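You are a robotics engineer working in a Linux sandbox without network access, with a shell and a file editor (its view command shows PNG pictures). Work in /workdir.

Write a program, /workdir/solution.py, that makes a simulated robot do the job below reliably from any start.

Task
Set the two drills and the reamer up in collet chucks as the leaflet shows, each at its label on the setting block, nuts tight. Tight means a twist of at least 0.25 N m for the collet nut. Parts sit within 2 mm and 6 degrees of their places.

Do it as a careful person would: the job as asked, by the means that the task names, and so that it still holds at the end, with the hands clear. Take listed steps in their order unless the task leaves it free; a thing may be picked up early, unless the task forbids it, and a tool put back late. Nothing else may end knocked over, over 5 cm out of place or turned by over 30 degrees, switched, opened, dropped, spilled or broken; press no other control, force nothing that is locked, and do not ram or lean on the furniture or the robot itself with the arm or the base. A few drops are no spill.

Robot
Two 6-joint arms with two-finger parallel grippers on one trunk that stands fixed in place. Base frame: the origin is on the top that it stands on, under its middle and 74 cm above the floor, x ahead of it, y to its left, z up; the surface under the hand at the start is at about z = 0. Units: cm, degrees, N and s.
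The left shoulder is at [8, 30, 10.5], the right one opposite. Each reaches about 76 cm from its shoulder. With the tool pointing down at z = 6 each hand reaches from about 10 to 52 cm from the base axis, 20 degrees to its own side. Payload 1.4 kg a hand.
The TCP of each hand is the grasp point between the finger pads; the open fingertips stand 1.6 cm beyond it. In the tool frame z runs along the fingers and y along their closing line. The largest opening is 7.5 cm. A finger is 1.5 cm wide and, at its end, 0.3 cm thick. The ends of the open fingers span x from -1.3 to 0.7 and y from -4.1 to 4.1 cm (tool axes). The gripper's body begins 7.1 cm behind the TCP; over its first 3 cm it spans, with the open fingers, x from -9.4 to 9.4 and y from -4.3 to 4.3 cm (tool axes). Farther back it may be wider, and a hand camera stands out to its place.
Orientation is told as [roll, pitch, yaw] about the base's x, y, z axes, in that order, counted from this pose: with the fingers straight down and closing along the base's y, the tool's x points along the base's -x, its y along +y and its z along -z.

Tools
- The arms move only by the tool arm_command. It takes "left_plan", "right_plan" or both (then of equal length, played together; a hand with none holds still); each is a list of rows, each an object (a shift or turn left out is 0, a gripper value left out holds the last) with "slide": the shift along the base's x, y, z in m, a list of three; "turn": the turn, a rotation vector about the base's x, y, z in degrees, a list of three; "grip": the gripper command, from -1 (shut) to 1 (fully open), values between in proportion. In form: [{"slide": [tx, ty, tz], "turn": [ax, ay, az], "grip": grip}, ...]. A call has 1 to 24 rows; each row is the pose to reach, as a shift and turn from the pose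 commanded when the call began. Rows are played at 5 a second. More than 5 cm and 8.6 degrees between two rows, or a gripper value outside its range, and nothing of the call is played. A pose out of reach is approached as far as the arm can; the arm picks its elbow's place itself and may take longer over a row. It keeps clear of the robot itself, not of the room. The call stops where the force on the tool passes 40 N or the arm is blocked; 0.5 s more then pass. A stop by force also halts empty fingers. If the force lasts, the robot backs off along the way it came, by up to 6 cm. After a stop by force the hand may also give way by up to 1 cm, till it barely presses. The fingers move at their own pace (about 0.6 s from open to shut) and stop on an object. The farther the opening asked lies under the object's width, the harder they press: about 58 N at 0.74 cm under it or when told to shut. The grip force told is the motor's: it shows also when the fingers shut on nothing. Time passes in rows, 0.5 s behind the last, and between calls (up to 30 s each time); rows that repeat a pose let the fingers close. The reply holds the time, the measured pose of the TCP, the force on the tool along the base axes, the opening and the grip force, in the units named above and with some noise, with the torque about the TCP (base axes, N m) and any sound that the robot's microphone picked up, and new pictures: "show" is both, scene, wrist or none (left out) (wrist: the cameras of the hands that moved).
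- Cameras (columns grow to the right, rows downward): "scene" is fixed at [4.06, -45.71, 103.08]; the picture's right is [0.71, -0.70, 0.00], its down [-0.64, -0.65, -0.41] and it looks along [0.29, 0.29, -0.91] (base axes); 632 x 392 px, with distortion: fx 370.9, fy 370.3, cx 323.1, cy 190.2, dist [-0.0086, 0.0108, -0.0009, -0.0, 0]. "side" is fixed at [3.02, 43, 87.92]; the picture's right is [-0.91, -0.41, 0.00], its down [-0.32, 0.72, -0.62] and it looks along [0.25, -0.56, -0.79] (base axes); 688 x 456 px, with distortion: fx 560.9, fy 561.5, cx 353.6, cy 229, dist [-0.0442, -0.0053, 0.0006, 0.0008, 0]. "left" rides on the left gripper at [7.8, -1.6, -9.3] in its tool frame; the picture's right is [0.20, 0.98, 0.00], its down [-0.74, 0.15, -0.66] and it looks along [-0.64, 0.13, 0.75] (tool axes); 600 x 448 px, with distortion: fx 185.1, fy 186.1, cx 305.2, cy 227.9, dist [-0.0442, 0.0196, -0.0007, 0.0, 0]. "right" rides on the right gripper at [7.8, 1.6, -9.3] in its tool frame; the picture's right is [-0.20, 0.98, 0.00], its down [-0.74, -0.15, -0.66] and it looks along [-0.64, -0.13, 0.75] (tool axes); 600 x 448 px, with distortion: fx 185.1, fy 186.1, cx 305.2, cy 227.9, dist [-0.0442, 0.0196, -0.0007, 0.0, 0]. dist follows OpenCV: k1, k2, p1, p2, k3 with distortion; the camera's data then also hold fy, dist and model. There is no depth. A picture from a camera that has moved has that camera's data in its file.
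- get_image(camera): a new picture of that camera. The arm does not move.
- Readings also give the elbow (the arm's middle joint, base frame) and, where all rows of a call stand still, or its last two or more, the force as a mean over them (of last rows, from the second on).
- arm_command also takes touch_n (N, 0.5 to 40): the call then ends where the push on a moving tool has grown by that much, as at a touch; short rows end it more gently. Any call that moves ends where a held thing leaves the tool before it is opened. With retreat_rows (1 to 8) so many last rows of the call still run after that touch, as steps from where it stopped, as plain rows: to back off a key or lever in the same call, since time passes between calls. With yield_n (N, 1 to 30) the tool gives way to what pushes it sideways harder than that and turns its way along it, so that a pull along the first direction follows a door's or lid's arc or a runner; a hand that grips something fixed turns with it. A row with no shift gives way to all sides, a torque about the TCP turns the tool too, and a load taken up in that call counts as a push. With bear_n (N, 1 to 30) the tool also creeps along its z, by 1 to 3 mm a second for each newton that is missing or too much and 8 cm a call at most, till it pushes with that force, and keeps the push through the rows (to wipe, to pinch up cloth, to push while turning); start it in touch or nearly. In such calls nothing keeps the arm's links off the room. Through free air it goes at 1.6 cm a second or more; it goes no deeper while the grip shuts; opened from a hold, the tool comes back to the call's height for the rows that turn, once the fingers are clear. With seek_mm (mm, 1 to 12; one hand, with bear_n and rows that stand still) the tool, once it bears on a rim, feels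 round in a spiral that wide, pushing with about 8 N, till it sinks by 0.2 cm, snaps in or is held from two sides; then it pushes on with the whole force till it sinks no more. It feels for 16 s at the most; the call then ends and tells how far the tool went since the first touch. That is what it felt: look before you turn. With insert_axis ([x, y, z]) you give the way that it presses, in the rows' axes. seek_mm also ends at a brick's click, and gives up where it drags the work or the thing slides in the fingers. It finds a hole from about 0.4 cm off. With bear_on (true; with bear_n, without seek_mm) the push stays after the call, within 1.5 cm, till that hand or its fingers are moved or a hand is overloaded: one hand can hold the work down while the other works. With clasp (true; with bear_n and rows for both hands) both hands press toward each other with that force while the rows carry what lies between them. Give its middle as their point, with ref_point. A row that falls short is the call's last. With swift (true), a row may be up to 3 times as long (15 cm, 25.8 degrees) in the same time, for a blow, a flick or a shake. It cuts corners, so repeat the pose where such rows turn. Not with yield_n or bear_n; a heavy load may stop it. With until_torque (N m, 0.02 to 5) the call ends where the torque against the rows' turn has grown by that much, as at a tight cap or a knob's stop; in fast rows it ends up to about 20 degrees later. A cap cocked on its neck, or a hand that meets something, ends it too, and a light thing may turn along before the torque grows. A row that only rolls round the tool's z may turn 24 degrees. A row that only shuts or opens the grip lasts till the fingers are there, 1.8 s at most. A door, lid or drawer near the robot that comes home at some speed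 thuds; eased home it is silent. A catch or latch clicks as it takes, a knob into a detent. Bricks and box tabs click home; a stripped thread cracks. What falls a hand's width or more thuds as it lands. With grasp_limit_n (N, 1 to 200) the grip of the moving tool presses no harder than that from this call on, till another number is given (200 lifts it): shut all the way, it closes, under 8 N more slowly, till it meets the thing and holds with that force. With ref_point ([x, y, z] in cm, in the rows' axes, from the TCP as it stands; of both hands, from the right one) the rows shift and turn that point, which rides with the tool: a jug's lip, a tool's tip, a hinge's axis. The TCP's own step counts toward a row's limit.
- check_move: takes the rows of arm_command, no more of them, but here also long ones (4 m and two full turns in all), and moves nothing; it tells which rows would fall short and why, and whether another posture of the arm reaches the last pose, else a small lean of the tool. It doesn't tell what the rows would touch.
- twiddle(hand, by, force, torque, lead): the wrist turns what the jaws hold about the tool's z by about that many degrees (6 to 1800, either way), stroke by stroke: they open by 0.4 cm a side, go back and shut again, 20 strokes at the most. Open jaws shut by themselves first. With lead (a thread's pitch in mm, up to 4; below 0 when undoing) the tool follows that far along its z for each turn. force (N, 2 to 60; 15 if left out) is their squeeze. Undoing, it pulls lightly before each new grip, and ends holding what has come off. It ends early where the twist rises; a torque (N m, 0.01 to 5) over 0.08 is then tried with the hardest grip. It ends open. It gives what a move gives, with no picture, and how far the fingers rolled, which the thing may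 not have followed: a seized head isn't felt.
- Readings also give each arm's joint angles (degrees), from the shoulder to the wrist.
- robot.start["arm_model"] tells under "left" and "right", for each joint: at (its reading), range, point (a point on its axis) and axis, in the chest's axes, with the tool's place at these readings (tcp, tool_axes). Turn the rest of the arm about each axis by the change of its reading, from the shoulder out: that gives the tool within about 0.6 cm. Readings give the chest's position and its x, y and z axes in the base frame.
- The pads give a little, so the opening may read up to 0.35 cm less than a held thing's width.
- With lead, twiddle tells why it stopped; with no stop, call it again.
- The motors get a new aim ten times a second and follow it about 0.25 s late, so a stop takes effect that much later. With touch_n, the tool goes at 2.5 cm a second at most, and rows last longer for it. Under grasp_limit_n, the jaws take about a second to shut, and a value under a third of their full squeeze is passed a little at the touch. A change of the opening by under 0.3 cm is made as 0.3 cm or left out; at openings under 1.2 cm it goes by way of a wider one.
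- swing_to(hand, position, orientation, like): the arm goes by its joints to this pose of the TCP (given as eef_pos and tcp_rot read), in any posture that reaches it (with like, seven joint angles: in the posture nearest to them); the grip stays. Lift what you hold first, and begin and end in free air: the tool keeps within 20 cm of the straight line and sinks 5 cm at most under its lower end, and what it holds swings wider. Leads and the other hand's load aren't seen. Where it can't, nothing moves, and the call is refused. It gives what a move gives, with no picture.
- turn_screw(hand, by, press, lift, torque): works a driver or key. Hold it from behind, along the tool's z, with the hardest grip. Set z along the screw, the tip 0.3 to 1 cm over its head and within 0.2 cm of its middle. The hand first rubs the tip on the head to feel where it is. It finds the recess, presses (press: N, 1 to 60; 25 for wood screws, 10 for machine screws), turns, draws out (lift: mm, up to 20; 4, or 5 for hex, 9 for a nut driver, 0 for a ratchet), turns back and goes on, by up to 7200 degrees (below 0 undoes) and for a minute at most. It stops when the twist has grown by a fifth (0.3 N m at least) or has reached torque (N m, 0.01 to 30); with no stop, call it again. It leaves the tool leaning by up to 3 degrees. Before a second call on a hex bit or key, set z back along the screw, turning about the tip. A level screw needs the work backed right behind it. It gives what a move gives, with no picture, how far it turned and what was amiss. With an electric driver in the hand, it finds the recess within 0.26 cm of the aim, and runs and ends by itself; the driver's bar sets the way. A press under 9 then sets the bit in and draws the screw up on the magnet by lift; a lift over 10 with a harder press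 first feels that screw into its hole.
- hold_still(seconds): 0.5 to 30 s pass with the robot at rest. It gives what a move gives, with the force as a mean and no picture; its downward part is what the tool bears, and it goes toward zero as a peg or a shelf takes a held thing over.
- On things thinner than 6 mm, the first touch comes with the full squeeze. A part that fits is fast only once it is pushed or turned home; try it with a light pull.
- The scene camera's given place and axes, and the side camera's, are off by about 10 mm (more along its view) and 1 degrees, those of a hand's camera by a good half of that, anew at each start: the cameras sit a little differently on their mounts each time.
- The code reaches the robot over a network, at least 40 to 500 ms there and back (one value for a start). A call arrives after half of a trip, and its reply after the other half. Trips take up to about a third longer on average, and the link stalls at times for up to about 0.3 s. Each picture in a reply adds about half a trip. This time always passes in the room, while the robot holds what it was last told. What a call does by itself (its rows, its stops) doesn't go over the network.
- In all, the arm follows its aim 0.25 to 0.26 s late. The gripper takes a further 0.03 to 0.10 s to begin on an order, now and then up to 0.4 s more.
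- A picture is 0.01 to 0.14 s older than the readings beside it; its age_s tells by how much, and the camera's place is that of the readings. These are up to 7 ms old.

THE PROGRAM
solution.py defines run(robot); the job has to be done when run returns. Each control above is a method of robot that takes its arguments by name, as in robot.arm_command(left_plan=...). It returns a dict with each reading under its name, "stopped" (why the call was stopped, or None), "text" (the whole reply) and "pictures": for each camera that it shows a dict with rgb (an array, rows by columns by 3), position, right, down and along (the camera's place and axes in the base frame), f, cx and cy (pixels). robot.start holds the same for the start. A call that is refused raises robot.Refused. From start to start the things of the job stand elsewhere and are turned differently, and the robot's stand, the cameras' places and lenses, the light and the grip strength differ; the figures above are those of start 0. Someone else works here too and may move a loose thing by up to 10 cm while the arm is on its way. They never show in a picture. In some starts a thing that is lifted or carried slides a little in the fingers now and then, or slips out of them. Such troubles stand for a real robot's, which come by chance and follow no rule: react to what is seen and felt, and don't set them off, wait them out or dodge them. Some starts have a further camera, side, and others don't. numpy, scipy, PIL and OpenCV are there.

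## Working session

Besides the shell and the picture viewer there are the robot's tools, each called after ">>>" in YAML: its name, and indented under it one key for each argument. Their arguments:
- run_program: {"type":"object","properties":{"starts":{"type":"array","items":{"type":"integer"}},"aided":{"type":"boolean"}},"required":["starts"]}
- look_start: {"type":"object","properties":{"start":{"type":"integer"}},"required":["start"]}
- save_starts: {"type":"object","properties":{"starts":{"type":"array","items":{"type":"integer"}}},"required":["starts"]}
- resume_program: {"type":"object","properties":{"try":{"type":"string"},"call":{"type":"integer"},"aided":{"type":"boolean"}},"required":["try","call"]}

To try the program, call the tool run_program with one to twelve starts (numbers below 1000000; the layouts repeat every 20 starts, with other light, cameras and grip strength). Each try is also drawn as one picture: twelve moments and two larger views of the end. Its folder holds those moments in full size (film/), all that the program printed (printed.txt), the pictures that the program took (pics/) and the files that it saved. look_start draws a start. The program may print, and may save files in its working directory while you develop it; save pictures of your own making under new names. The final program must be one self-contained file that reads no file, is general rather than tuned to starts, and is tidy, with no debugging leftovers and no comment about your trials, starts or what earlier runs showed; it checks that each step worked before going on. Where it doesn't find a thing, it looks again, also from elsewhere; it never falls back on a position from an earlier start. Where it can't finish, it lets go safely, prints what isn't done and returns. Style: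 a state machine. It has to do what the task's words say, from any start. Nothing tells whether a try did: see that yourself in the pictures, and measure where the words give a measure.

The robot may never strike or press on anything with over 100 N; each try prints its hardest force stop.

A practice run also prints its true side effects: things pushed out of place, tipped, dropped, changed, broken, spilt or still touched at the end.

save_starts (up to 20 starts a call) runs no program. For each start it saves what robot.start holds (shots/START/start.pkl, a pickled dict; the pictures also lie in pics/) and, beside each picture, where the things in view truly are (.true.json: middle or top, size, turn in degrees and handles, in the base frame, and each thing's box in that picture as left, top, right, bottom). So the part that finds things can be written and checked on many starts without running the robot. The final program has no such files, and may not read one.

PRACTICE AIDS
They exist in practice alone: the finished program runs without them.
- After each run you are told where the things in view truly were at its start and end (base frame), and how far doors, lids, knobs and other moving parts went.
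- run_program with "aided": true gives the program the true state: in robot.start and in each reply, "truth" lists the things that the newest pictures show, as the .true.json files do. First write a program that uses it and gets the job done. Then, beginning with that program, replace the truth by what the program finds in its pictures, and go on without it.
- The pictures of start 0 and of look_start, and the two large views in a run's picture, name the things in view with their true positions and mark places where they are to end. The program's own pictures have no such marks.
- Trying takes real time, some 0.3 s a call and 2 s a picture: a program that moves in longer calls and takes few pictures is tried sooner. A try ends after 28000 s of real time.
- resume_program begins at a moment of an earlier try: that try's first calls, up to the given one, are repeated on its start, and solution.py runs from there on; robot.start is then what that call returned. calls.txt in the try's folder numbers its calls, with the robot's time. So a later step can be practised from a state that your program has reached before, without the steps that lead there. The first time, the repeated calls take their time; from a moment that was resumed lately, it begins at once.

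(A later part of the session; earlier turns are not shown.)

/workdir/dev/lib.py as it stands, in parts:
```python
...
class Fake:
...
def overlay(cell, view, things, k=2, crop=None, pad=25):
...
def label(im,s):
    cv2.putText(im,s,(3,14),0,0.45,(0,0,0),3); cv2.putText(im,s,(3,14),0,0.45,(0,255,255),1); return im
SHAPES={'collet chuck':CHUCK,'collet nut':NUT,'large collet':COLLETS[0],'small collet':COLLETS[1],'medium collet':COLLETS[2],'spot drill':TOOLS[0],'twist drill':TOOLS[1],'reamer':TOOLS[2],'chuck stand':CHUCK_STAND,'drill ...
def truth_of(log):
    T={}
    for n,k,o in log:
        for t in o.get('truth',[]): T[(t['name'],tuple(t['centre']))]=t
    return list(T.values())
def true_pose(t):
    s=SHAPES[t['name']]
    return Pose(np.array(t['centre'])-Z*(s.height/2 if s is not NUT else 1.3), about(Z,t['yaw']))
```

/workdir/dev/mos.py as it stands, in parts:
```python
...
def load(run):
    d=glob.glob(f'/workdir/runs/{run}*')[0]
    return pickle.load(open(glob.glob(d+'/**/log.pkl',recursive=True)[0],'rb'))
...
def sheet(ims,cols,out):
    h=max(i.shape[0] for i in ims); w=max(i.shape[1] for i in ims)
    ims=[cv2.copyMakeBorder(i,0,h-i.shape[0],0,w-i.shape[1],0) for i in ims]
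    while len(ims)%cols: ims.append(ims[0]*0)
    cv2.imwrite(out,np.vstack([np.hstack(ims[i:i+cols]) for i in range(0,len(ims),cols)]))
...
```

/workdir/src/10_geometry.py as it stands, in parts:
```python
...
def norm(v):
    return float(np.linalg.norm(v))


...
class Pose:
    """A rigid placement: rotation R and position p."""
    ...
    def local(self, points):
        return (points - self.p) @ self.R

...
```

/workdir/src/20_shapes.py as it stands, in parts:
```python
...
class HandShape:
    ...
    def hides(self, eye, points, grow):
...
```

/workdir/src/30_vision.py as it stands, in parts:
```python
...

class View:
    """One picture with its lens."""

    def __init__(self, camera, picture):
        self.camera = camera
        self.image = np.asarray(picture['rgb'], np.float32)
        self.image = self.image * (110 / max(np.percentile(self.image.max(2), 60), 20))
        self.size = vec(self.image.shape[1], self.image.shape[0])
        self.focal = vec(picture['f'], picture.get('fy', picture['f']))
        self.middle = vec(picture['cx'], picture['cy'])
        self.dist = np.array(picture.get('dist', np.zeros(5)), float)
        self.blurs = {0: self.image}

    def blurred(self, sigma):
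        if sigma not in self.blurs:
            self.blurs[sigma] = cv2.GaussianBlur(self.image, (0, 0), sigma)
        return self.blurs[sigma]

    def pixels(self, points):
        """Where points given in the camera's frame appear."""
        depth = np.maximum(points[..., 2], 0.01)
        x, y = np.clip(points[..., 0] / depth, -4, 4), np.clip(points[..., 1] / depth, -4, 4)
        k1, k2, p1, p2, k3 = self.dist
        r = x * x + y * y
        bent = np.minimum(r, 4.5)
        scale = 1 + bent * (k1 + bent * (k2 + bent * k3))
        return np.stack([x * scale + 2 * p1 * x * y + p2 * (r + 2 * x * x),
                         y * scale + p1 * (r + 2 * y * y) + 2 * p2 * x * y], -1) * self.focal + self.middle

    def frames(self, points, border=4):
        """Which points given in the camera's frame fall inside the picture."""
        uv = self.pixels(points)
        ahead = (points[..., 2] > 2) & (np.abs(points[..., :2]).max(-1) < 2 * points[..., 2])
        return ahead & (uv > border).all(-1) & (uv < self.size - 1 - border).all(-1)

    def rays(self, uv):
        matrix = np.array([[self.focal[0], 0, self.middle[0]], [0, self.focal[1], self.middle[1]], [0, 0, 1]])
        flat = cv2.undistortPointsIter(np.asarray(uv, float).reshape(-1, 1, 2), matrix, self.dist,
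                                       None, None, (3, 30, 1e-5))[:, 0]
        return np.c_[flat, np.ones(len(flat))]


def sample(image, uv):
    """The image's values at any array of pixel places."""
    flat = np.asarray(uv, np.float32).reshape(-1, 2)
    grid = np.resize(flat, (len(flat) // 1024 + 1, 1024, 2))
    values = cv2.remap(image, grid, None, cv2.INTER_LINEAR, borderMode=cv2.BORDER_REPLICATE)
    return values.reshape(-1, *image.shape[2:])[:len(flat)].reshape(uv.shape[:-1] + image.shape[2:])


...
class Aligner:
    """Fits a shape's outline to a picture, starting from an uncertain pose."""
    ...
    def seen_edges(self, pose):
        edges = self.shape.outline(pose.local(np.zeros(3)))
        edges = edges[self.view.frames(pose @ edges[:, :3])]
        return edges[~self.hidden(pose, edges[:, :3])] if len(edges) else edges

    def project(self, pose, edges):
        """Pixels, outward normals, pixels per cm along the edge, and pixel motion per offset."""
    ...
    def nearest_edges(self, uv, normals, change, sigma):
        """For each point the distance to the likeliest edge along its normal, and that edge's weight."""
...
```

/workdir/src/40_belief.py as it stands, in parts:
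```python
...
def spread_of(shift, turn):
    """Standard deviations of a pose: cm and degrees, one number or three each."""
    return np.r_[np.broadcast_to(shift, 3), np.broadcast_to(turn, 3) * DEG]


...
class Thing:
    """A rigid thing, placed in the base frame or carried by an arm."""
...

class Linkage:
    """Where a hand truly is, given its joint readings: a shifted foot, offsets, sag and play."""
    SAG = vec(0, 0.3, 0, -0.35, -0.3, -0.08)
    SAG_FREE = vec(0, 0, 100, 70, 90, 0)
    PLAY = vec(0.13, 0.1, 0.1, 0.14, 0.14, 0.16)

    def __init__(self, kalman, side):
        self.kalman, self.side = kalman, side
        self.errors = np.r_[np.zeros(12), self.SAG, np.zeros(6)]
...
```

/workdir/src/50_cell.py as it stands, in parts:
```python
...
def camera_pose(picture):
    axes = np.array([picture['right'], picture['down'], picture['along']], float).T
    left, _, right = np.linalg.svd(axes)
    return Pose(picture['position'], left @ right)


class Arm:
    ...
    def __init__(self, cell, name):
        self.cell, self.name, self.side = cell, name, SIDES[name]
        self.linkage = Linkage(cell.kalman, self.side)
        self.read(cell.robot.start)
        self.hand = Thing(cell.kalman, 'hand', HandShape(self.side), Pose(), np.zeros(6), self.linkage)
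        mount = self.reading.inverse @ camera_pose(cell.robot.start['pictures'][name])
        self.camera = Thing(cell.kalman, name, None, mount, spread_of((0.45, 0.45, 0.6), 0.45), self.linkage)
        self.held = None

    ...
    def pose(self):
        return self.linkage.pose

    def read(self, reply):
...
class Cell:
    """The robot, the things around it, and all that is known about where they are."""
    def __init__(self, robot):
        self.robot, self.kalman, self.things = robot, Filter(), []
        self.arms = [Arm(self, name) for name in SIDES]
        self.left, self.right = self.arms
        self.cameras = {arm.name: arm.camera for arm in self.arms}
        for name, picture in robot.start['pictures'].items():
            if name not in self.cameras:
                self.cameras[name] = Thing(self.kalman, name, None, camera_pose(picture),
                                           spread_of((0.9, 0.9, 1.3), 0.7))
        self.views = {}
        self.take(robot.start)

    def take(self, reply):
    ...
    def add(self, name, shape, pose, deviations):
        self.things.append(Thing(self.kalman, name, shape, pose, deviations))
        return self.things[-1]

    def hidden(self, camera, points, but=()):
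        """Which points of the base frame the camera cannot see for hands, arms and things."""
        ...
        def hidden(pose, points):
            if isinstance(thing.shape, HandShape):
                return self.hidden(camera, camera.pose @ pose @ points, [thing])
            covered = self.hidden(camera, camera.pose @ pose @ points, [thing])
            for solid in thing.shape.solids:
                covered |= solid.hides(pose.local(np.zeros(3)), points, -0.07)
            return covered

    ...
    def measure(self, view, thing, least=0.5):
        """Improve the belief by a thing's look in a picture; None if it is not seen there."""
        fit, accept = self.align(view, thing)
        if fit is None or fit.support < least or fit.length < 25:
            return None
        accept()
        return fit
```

View /workdir/v/o.png

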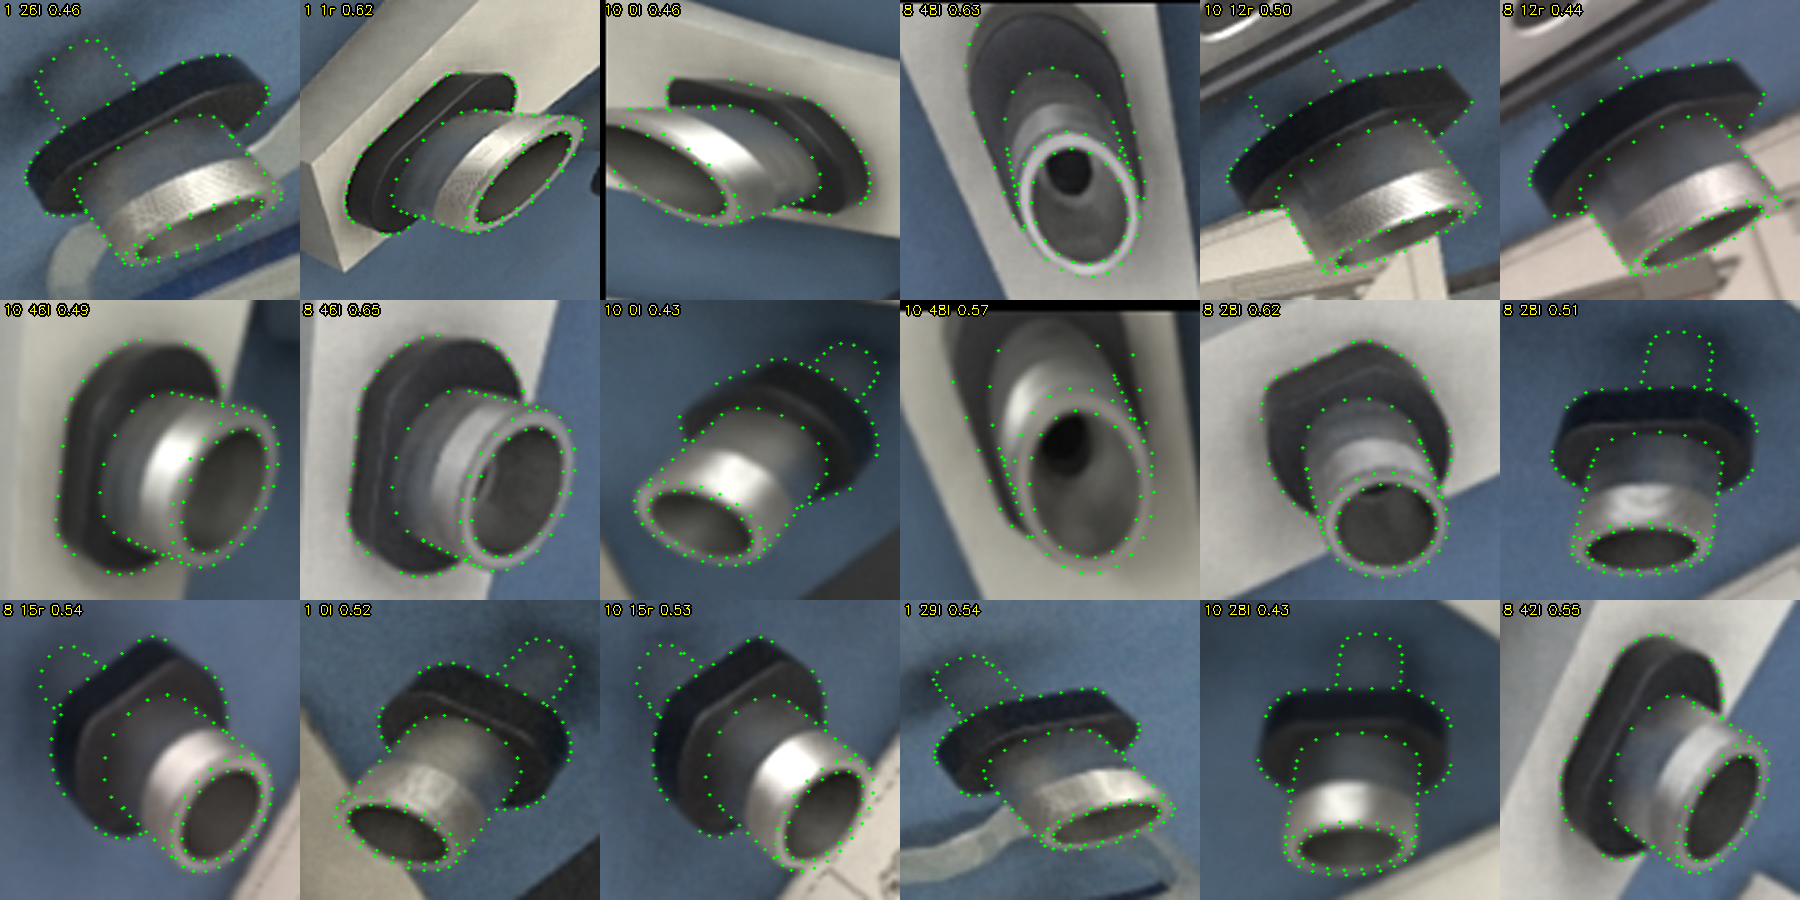

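```bash
cd /workdir/dev && cat > a3.py <<'E'
from lib import *
import collections
ims=collections.defaultdict(list); stat=collections.defaultdict(list); tint=collections.defaultdict(list)
for run in ['004_start8','004_start1','004_start10','004_start4']:
  L=load(run); ref=pickle.load(open('t6.pkl','rb'))[run]
  cell=Cell(Fake(L[0][2]))
  b=[x for x in ref[1] if x[0]=='block'][0]
  cell.add('block',BLOCK,Pose(b[1],b[2]),spread_of((.1,.1,.01),(.01,.01,.5)))
  for t in truth_of(L):
    if t['name'] in SHAPES and t['tilt']<2 and t['name']!='leaflet': cell.add(t['name'],SHAPES[t['name']],true_pose(t),spread_of((.04,.04,.03),(.05,.05,.4)))
  for i,(n,k,o) in enumerate(L):
    cell.take(o)
    for c,v in cell.views.items():
        arm={'left':cell.left,'right':cell.right}.get(c)
        for t in ([arm.hand] if arm else [])+sorted(cell.things,key=lambda t:-t.shape.reach):
            if arm and norm(t.centre-v.camera.pose.p)>55: continue
            f=cell.measure(v,t,.4)
            if f and arm and t.shape.__class__ is Shape and t.shape.reach<7:
                g='tool' if t.shape in TOOLS else t.name.split()[-1]
                ims[g].append((f.length,label(overlay(cell,v,[t],300,t,8),f'{run[9:]} {i}{c[0]} {f.support:.2f}')))
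                if norm(t.centre-v.camera.pose.p)<24:
                    def hid(pose,points):
                        h=cell.hidden(v.camera,v.camera.pose@pose@points,[t])
                        for s in t.shape.solids: h|=s.hides(pose.local(np.zeros(3)),points,-.07)
                        return h
                    A=Aligner(v,t.shape,f.pose,np.eye(6),hid); e=A.seen_edges(f.pose); uv,nm,sc,mo=A.project(f.pose,e); d,w=A.nearest_edges(uv,nm,e[:,6:],1.5)
                    for ee,dd,ww,m,n_ in zip(e,d,w,mo,nm):
                        key=(t.name,'flank') if abs(ee[5])>.5 else (t.name,'r%.2f z%.2f'%(max(np.hypot(*ee[:2]),2.5 if np.hypot(*ee[:2])>2.09 else 0),ee[2]))
                        if key[1]=='flank': key+=(int(ee[2]//4),)
                        stat[key].append((dd/np.linalg.norm(n_@m[:,:3]),ww/(1+(dd/.7)**2)**2,ww))
for k in sorted(stat,key=str):
    a=np.array(stat[k]); print(k,len(a),'off %.3f'%np.median(a[a[:,2]>.5,0]) if (a[:,2]>.5).any() else '', 'hit %.2f'%a[:,1].mean(),'strength %.2f'%a[:,2].mean())
out=[]
for g in('collet','nut','tool'):
    ims[g].sort(key=lambda x:-x[0]); out+=[i for _,i in ims[g][:12 if g=='collet' else 6]]
sheet(out,6,'/workdir/v/o.png')
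E
time python3 a3.py
```

```text
('collet chuck', 'flank', 0) 6 off -0.156 hit 0.03 strength 0.19
('collet chuck', 'flank', 1) 46 off 0.015 hit 0.72 strength 0.94
('collet chuck', 'flank', 2) 19 off 0.016 hit 0.37 strength 0.86
('collet chuck', 'r0.88 z0.00') 14  hit 0.05 strength 0.20
('collet chuck', 'r1.24 z9.00') 63 off -0.001 hit 0.84 strength 0.99
('collet chuck', 'r1.55 z9.00') 81 off -0.024 hit 0.47 strength 0.88
('collet chuck', 'r1.60 z5.50') 44 off -0.023 hit 0.51 strength 0.86
('collet chuck', 'r2.50 z4.00') 74 off -0.013 hit 0.77 strength 0.96
('collet chuck', 'r2.50 z5.50') 51 off -0.022 hit 0.71 strength 0.93
('collet nut', 'flank', 0) 138 off 0.075 hit 0.24 strength 0.89
('collet nut', 'r0.84 z2.50') 223 off 0.047 hit 0.35 strength 0.94
('collet nut', 'r2.02 z0.00') 167 off 0.009 hit 0.64 strength 0.90
('collet nut', 'r2.02 z2.35') 273 off 0.006 hit 0.70 strength 0.93
('large collet', 'flank', 0) 20 off -0.000 hit 0.51 strength 0.88
('large collet', 'r0.71 z3.50') 24 off 0.005 hit 0.65 strength 0.97
('large collet', 'r0.87 z0.00') 12 off 0.012 hit 0.39 strength 0.59
('large collet', 'r1.13 z3.50') 42 off -0.013 hit 0.74 strength 0.96
('large collet', 'r1.28 z3.13') 42 off 0.013 hit 0.69 strength 0.96
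('medium collet', 'flank', 0) 20 off 0.070 hit 0.24 strength 0.88
('medium collet', 'r0.61 z3.50') 36 off -0.087 hit 0.19 strength 0.99
('medium collet', 'r0.87 z0.00') 12 off -0.001 hit 0.39 strength 0.77
('medium collet', 'r1.13 z3.50') 54 off 0.005 hit 0.73 strength 0.97
('medium collet', 'r1.28 z3.13') 54 off -0.011 hit 0.42 strength 0.96
('reamer', 'flank', 0) 6 off 0.057 hit 0.32 strength 0.94
('reamer', 'flank', 1) 16 off -0.005 hit 0.78 strength 0.94
('reamer', 'flank', 2) 6 off -0.011 hit 0.66 strength 0.89
('small collet', 'flank', 0) 10 off -0.030 hit 0.41 strength 0.90
('small collet', 'r0.51 z3.50') 12 off -0.014 hit 0.66 strength 0.98
('small collet', 'r0.87 z0.00') 5 off -0.114 hit 0.22 strength 0.81
('small collet', 'r1.13 z3.50') 18 off 0.026 hit 0.58 strength 0.95
('small collet', 'r1.28 z3.13') 18 off 0.021 hit 0.72 strength 0.95
('spot drill', 'flank', 0) 6 off 0.002 hit 0.48 strength 0.98
('spot drill', 'flank', 1) 16 off -0.019 hit 0.84 strength 0.97
('spot drill', 'flank', 2) 6 off -0.028 hit 0.74 strength 0.96
('twist drill', 'flank', 0) 6 off 0.028 hit 0.57 strength 0.99
('twist drill', 'flank', 1) 16 off -0.028 hit 0.59 strength 0.99
('twist drill', 'flank', 2) 6 off -0.017 hit 0.69 strength 0.99
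real	0m21.221s
user	0m21.001s
sys	0m0.448s
```

View /workdir/v/o.png

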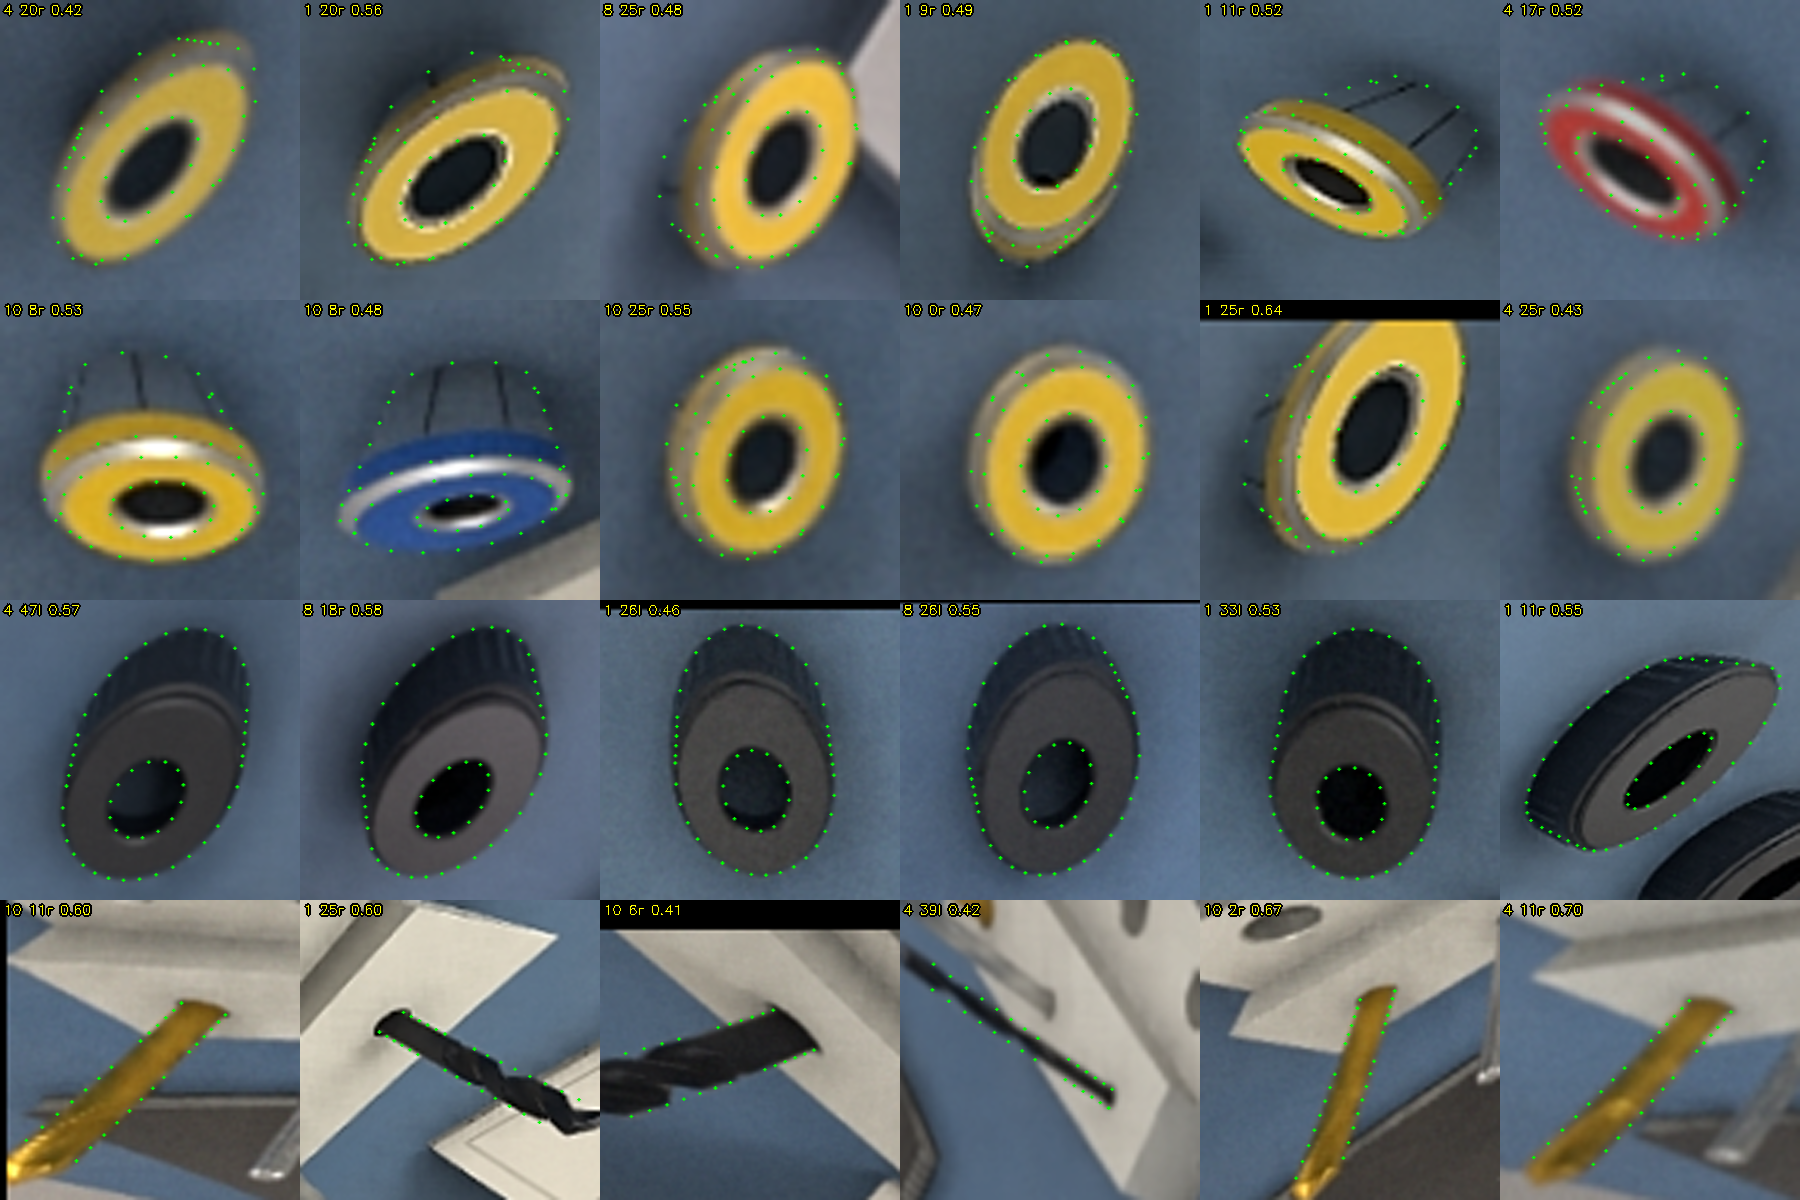

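```bash
cd /workdir && python3 - <<'E'
p='/workdir/src/30_vision.py'
s=open(p).read()
a=s.index('class View:'); b=s.index('    def blurred')
s=s[:a]+'''class View:
    """One picture with its lens; the colours are scaled by those of the bench top."""
    BENCH = vec(78, 95, 115)

    def __init__(self, camera, picture):
        self.camera = camera
        self.size = vec(*np.shape(picture['rgb'])[1::-1])
        self.focal = vec(picture['f'], picture.get('fy', picture['f']))
        self.middle = vec(picture['cx'], picture['cy'])
        self.dist = np.array(picture.get('dist', np.zeros(5)), float)
        self.image = np.asarray(picture['rgb'], np.float32)
        self.image *= (self.BENCH / self.bench_colour()).astype(np.float32)
        self.blurs = {0: self.image}
        self.tints = None

    def bench_colour(self):
        """The bluest wide patch of the bench in view; failing that, what this camera saw before."""
        points = self.camera.pose.local(grid((0, 56), (-66, 50), 1.0))
        colours = sample(self.image, self.pixels(points[self.frames(points)])) + 1
        if len(colours) > 300:
            blueness = np.log(colours[:, 2] / colours[:, 0])
            top = np.percentile(blueness, 85)
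            if self.camera.bench is None or top > np.log(self.camera.bench[2] / self.camera.bench[0]) - 0.1:
                self.camera.bench = np.median(colours[np.abs(blueness - top + 0.03) < 0.08], 0)
        return self.BENCH if self.camera.bench is None else self.camera.bench

    def tint_maps(self):
        """How well each pixel passes for each tint, from -1 to 1."""
        red, green, blue = np.log((self.blurred(0.6) + 4) / (self.BENCH + 4).astype(np.float32)).transpose(2, 0, 1)
        light, warm = (red + green + blue) / 3, red - blue
        solid = np.tanh((np.abs(warm) - 0.15) / 0.06)
        return np.stack([-solid, solid, np.minimum(np.tanh((warm - 0.08) / 0.06), np.tanh((-0.1 - light) / 0.2)),
                         np.minimum(solid, np.tanh((light - 0.1) / 0.15)),
                         np.tanh((red - green - 0.6) / 0.15), np.tanh((-warm - 0.15) / 0.08),
                         np.tanh((green - blue - 0.6) / 0.15)])

'''+s[b:]
s=s.replace('''class View:''','''def grid(xs, ys, step, z=0.0):
    return np.stack(np.meshgrid(np.arange(xs[0], xs[1] + 1e-6, step), np.arange(ys[0], ys[1] + 1e-6, step), [z]), -1).reshape(-1, 3)


class View:''')
open(p,'w').write(s)
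p='/workdir/src/40_belief.py'
s=open(p).read()
s=s.replace('''class Linkage:''','''class Camera(Thing):
    def __init__(self, kalman, name, placement, deviations, carrier=None):
        super().__init__(kalman, name, None, placement, deviations, carrier)
        self.bench = None


class Linkage:''')
open(p,'w').write(s)
p='/workdir/src/50_cell.py'
s=open(p).read()
s=s.replace("Thing(cell.kalman, name, None, mount,","Camera(cell.kalman, name, mount,").replace("""Thing(self.kalman, name, None, camera_pose(picture),
                                           spread_of""","""Camera(self.kalman, name, camera_pose(picture), spread_of""")
open(p,'w').write(s)
E
cd dev && cat > a4.py <<'E'
from lib import *
import collections
tint=collections.defaultdict(list)
for run in ['004_start8','004_start1','004_start10','004_start4']:
  L=load(run); ref=pickle.load(open('t6.pkl','rb'))[run]
  cell=Cell(Fake(L[0][2]))
  b=[x for x in ref[1] if x[0]=='block'][0]
  cell.add('block',BLOCK,Pose(b[1],b[2]),spread_of((.1,.1,.01),(.01,.01,.5)))
  for t in truth_of(L):
    if t['name'] in SHAPES and t['tilt']<2: cell.add(t['name'],SHAPES[t['name']],true_pose(t),spread_of((.04,.04,.03),(.05,.05,.4)))
  for i,(n,k,o) in enumerate(L):
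    cell.take(o)
    for c,v in cell.views.items():
        arm={'left':cell.left,'right':cell.right}.get(c)
        near=[t for t in cell.things if not arm or norm(t.centre-v.camera.pose.p)<50]
        for t in ([arm.hand] if arm else [])+sorted(near,key=lambda t:-t.shape.reach):
            if t.name!='leaflet': cell.measure(v,t,.4)
        if not arm and i==0: continue
        l=np.log((v.blurred(.6)+4)/(v.BENCH+4).astype(np.float32)); M=v.tint_maps()
        for t in near:
            S=t.shape.skin; P=t.pose@S[:,:3]; eye=v.camera.pose.p; d=eye-P; d/=np.linalg.norm(d,axis=1)[:,None]; cos=(d*(S[:,3:6]@t.pose.R.T)).sum(1)
            C=v.camera.pose.local(P); ok=v.frames(C)&~cell.hidden(v.camera,P,[t])&np.where(S[:,6]==0,abs(cos)<.2,cos>.3)
            uv=v.pixels(C[ok])
            for s,x,m in zip(S[ok],sample(l,uv),sample(M.transpose(1,2,0)[...,:4].copy(),uv)): pass
            for s,x,u in zip(S[ok],sample(l,uv),uv): tint[t.name,int(s[6]),round(s[2],1) if t.shape.reach<7 and t.shape not in TOOLS else 0].append((x.mean(),x[0]-x[2],x[0]-x[1],x[1]-x[2],M[int(s[6]),int(u[1]+.5),int(u[0]+.5)]))
for k in sorted(tint):
    a=np.array(tint[k]); print('%-13s %d %4.1f %5d'%(*k,len(a)),'lum',np.percentile(a[:,0],[10,50,90]),'warm',np.percentile(a[:,1],[10,50,90]),*(['rg',np.percentile(a[:,2],[10,50,90]),'gb',np.percentile(a[:,3],[10,50,90])] if k[1]>3 else []),'%.2f'%a[:,4].mean())
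E
time python3 a4.py
```

```text
block         0  0.0  1146 lum [-0.31 -0.05  0.09] warm [-0.03  0.01  0.4 ] 0.62
block         2  0.0  1533 lum [-0.72 -0.59 -0.35] warm [0.28 0.37 0.43] 0.92
block         3  0.0   939 lum [0.23 0.35 0.56] warm [0.39 0.42 0.45] 0.88
block         4  0.0  1270 lum [-0.42 -0.26 -0.12] warm [1.26 1.56 1.71] rg [1.01 1.27 1.4 ] gb [0.25 0.28 0.32] 0.98
block         5  0.0  1256 lum [-0.25 -0.16 -0.04] warm [-0.79 -0.67 -0.39] rg [-0.4  -0.31 -0.14] gb [-0.4  -0.36 -0.25] 0.95
block         6  0.0  1216 lum [-0.05  0.06  0.2 ] warm [1.36 1.88 2.17] rg [0.34 0.38 0.4 ] gb [1.02 1.5  1.78] 0.96
chuck stand   0  0.0  1563 lum [-0.31 -0.13  0.01] warm [-0.02 -0.    0.04] 0.91
chuck stand   1  0.0   893 lum [-0.3   0.07  0.28] warm [0.36 0.41 0.43] 1.00
chuck stand   3  0.0  3392 lum [0.36 0.56 0.68] warm [0.43 0.45 0.47] 0.94
collet chuck  0 -0.5   118 lum [-0.48 -0.26 -0.1 ] warm [-0.01  0.01  0.14] 0.78
collet chuck  0  1.2   322 lum [-0.72 -0.39 -0.2 ] warm [-0.02  0.01  0.21] 0.74
collet chuck  0  4.8   641 lum [-0.19  0.05  0.47] warm [-0.01  0.23  0.46] -0.06
collet chuck  0  7.7   588 lum [-0.39 -0.04  0.46] warm [-0.02  0.04  0.45] 0.24
collet chuck  0  9.5   816 lum [-0.21 -0.01  0.54] warm [-0.02  0.02  0.48] 0.21
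collet chuck  1  0.6   344 lum [-0.6  -0.44 -0.29] warm [0.02 0.1  0.16] -0.53
collet chuck  1  2.0   381 lum [-0.79 -0.41 -0.27] warm [0.03 0.1  0.19] -0.43
collet chuck  1  6.5   945 lum [-0.43 -0.23 -0.06] warm [0.23 0.32 0.42] 0.95
collet chuck  1  8.3   916 lum [0.02 0.34 0.69] warm [0.39 0.42 0.46] 1.00
collet chuck  1  9.0  1206 lum [-0.78 -0.47 -0.17] warm [0.4  0.45 0.48] 1.00
collet chuck  2  4.8  3733 lum [-1.15 -0.9  -0.65] warm [0.11 0.33 0.39] 0.84
collet chuck  3  9.0  2408 lum [-0.09  0.06  0.29] warm [0.24 0.41 0.46] -0.10
collet nut    0 -0.2   425 lum [-0.4  -0.22 -0.1 ] warm [-0.04 -0.01  0.02] 0.96
collet nut    0  1.2  1382 lum [-0.41 -0.21 -0.07] warm [-0.03  0.01  0.04] 0.95
collet nut    0  2.7   702 lum [-0.17 -0.    0.08] warm [-0.04 -0.01  0.02] 0.96
collet nut    2  1.2   951 lum [-1.5  -1.28 -1.06] warm [-0.14 -0.05  0.03] -0.86
collet nut    2  2.4  6115 lum [-0.93 -0.57 -0.22] warm [0.29 0.35 0.38] 0.85
drill stand   0  0.0   932 lum [-0.34 -0.12  0.12] warm [-0.03  0.01  0.2 ] 0.59
drill stand   3  0.0  3047 lum [0.4  0.52 0.62] warm [0.43 0.46 0.48] 0.98
large collet  0  1.5   133 lum [-0.45 -0.26 -0.1 ] warm [-0.01  0.03  0.47] 0.55
large collet  0  3.8   161 lum [-0.23 -0.04  0.5 ] warm [-0.    0.09  0.49] 0.03
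large collet  1  1.5   151 lum [-0.48 -0.39 -0.26] warm [0.08 0.15 0.44] 0.02
large collet  4  3.0   148 lum [-0.42 -0.14  0.13] warm [0.66 0.79 1.05] rg [0.47 0.59 0.81] gb [0.17 0.21 0.25] -0.04
large collet  4  3.4   827 lum [-0.3  -0.16  0.05] warm [0.72 1.02 1.34] rg [0.52 0.8  1.07] gb [0.17 0.24 0.28] 0.55
leaflet       0  0.0   768 lum [-0.24 -0.13 -0.05] warm [-0.04 -0.01  0.02] 0.95
leaflet       3  0.0  1884 lum [0.38 0.55 0.72] warm [0.43 0.47 0.48] 0.91
medium collet 0  1.5   223 lum [-0.54 -0.31 -0.16] warm [-0.    0.03  0.14] 0.77
medium collet 0  3.8   186 lum [-0.34 -0.16 -0.06] warm [-0.01  0.02  0.1 ] 0.81
medium collet 1  1.5   177 lum [-0.49 -0.38 -0.28] warm [0.07 0.17 0.51] 0.12
medium collet 6  3.0   181 lum [-0.2  -0.03  0.23] warm [0.71 0.87 1.19] rg [0.28 0.31 0.35] gb [0.44 0.56 0.85] -0.09
medium collet 6  3.4  1242 lum [0.08 0.18 0.26] warm [0.99 1.35 1.69] rg [0.32 0.36 0.39] gb [0.67 0.99 1.3 ] 0.85
reamer        3  0.0   967 lum [-0.04  0.13  0.26] warm [0.33 0.41 0.47] 0.11
small collet  0  1.5    87 lum [-0.45 -0.24 -0.11] warm [-0.03 -0.    0.03] 0.87
small collet  0  3.8   115 lum [-0.25 -0.06  0.03] warm [-0.04  0.    0.07] 0.78
small collet  1  1.5   113 lum [-0.45 -0.35 -0.22] warm [-0.04  0.07  0.17] -0.54
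small collet  5  3.0   114 lum [-0.34 -0.06  0.25] warm [-0.2   0.03  0.13] rg [-0.06  0.07  0.12] gb [-0.15 -0.05  0.02] -0.61
small collet  5  3.4   558 lum [-0.24 -0.16  0.03] warm [-0.61 -0.33  0.  ] rg [-0.27 -0.11  0.07] gb [-0.34 -0.23 -0.06] 0.56
spot drill    6  0.0   688 lum [-0.44 -0.27 -0.14] warm [1.25 1.54 1.73] rg [0.39 0.43 0.46] gb [0.86 1.11 1.27] 0.96
twist drill   2  0.0  1000 lum [-1.2  -0.93 -0.57] warm [0.01 0.25 0.46] 0.49
real	0m20.350s
user	0m20.399s
sys	0m0.180s
```

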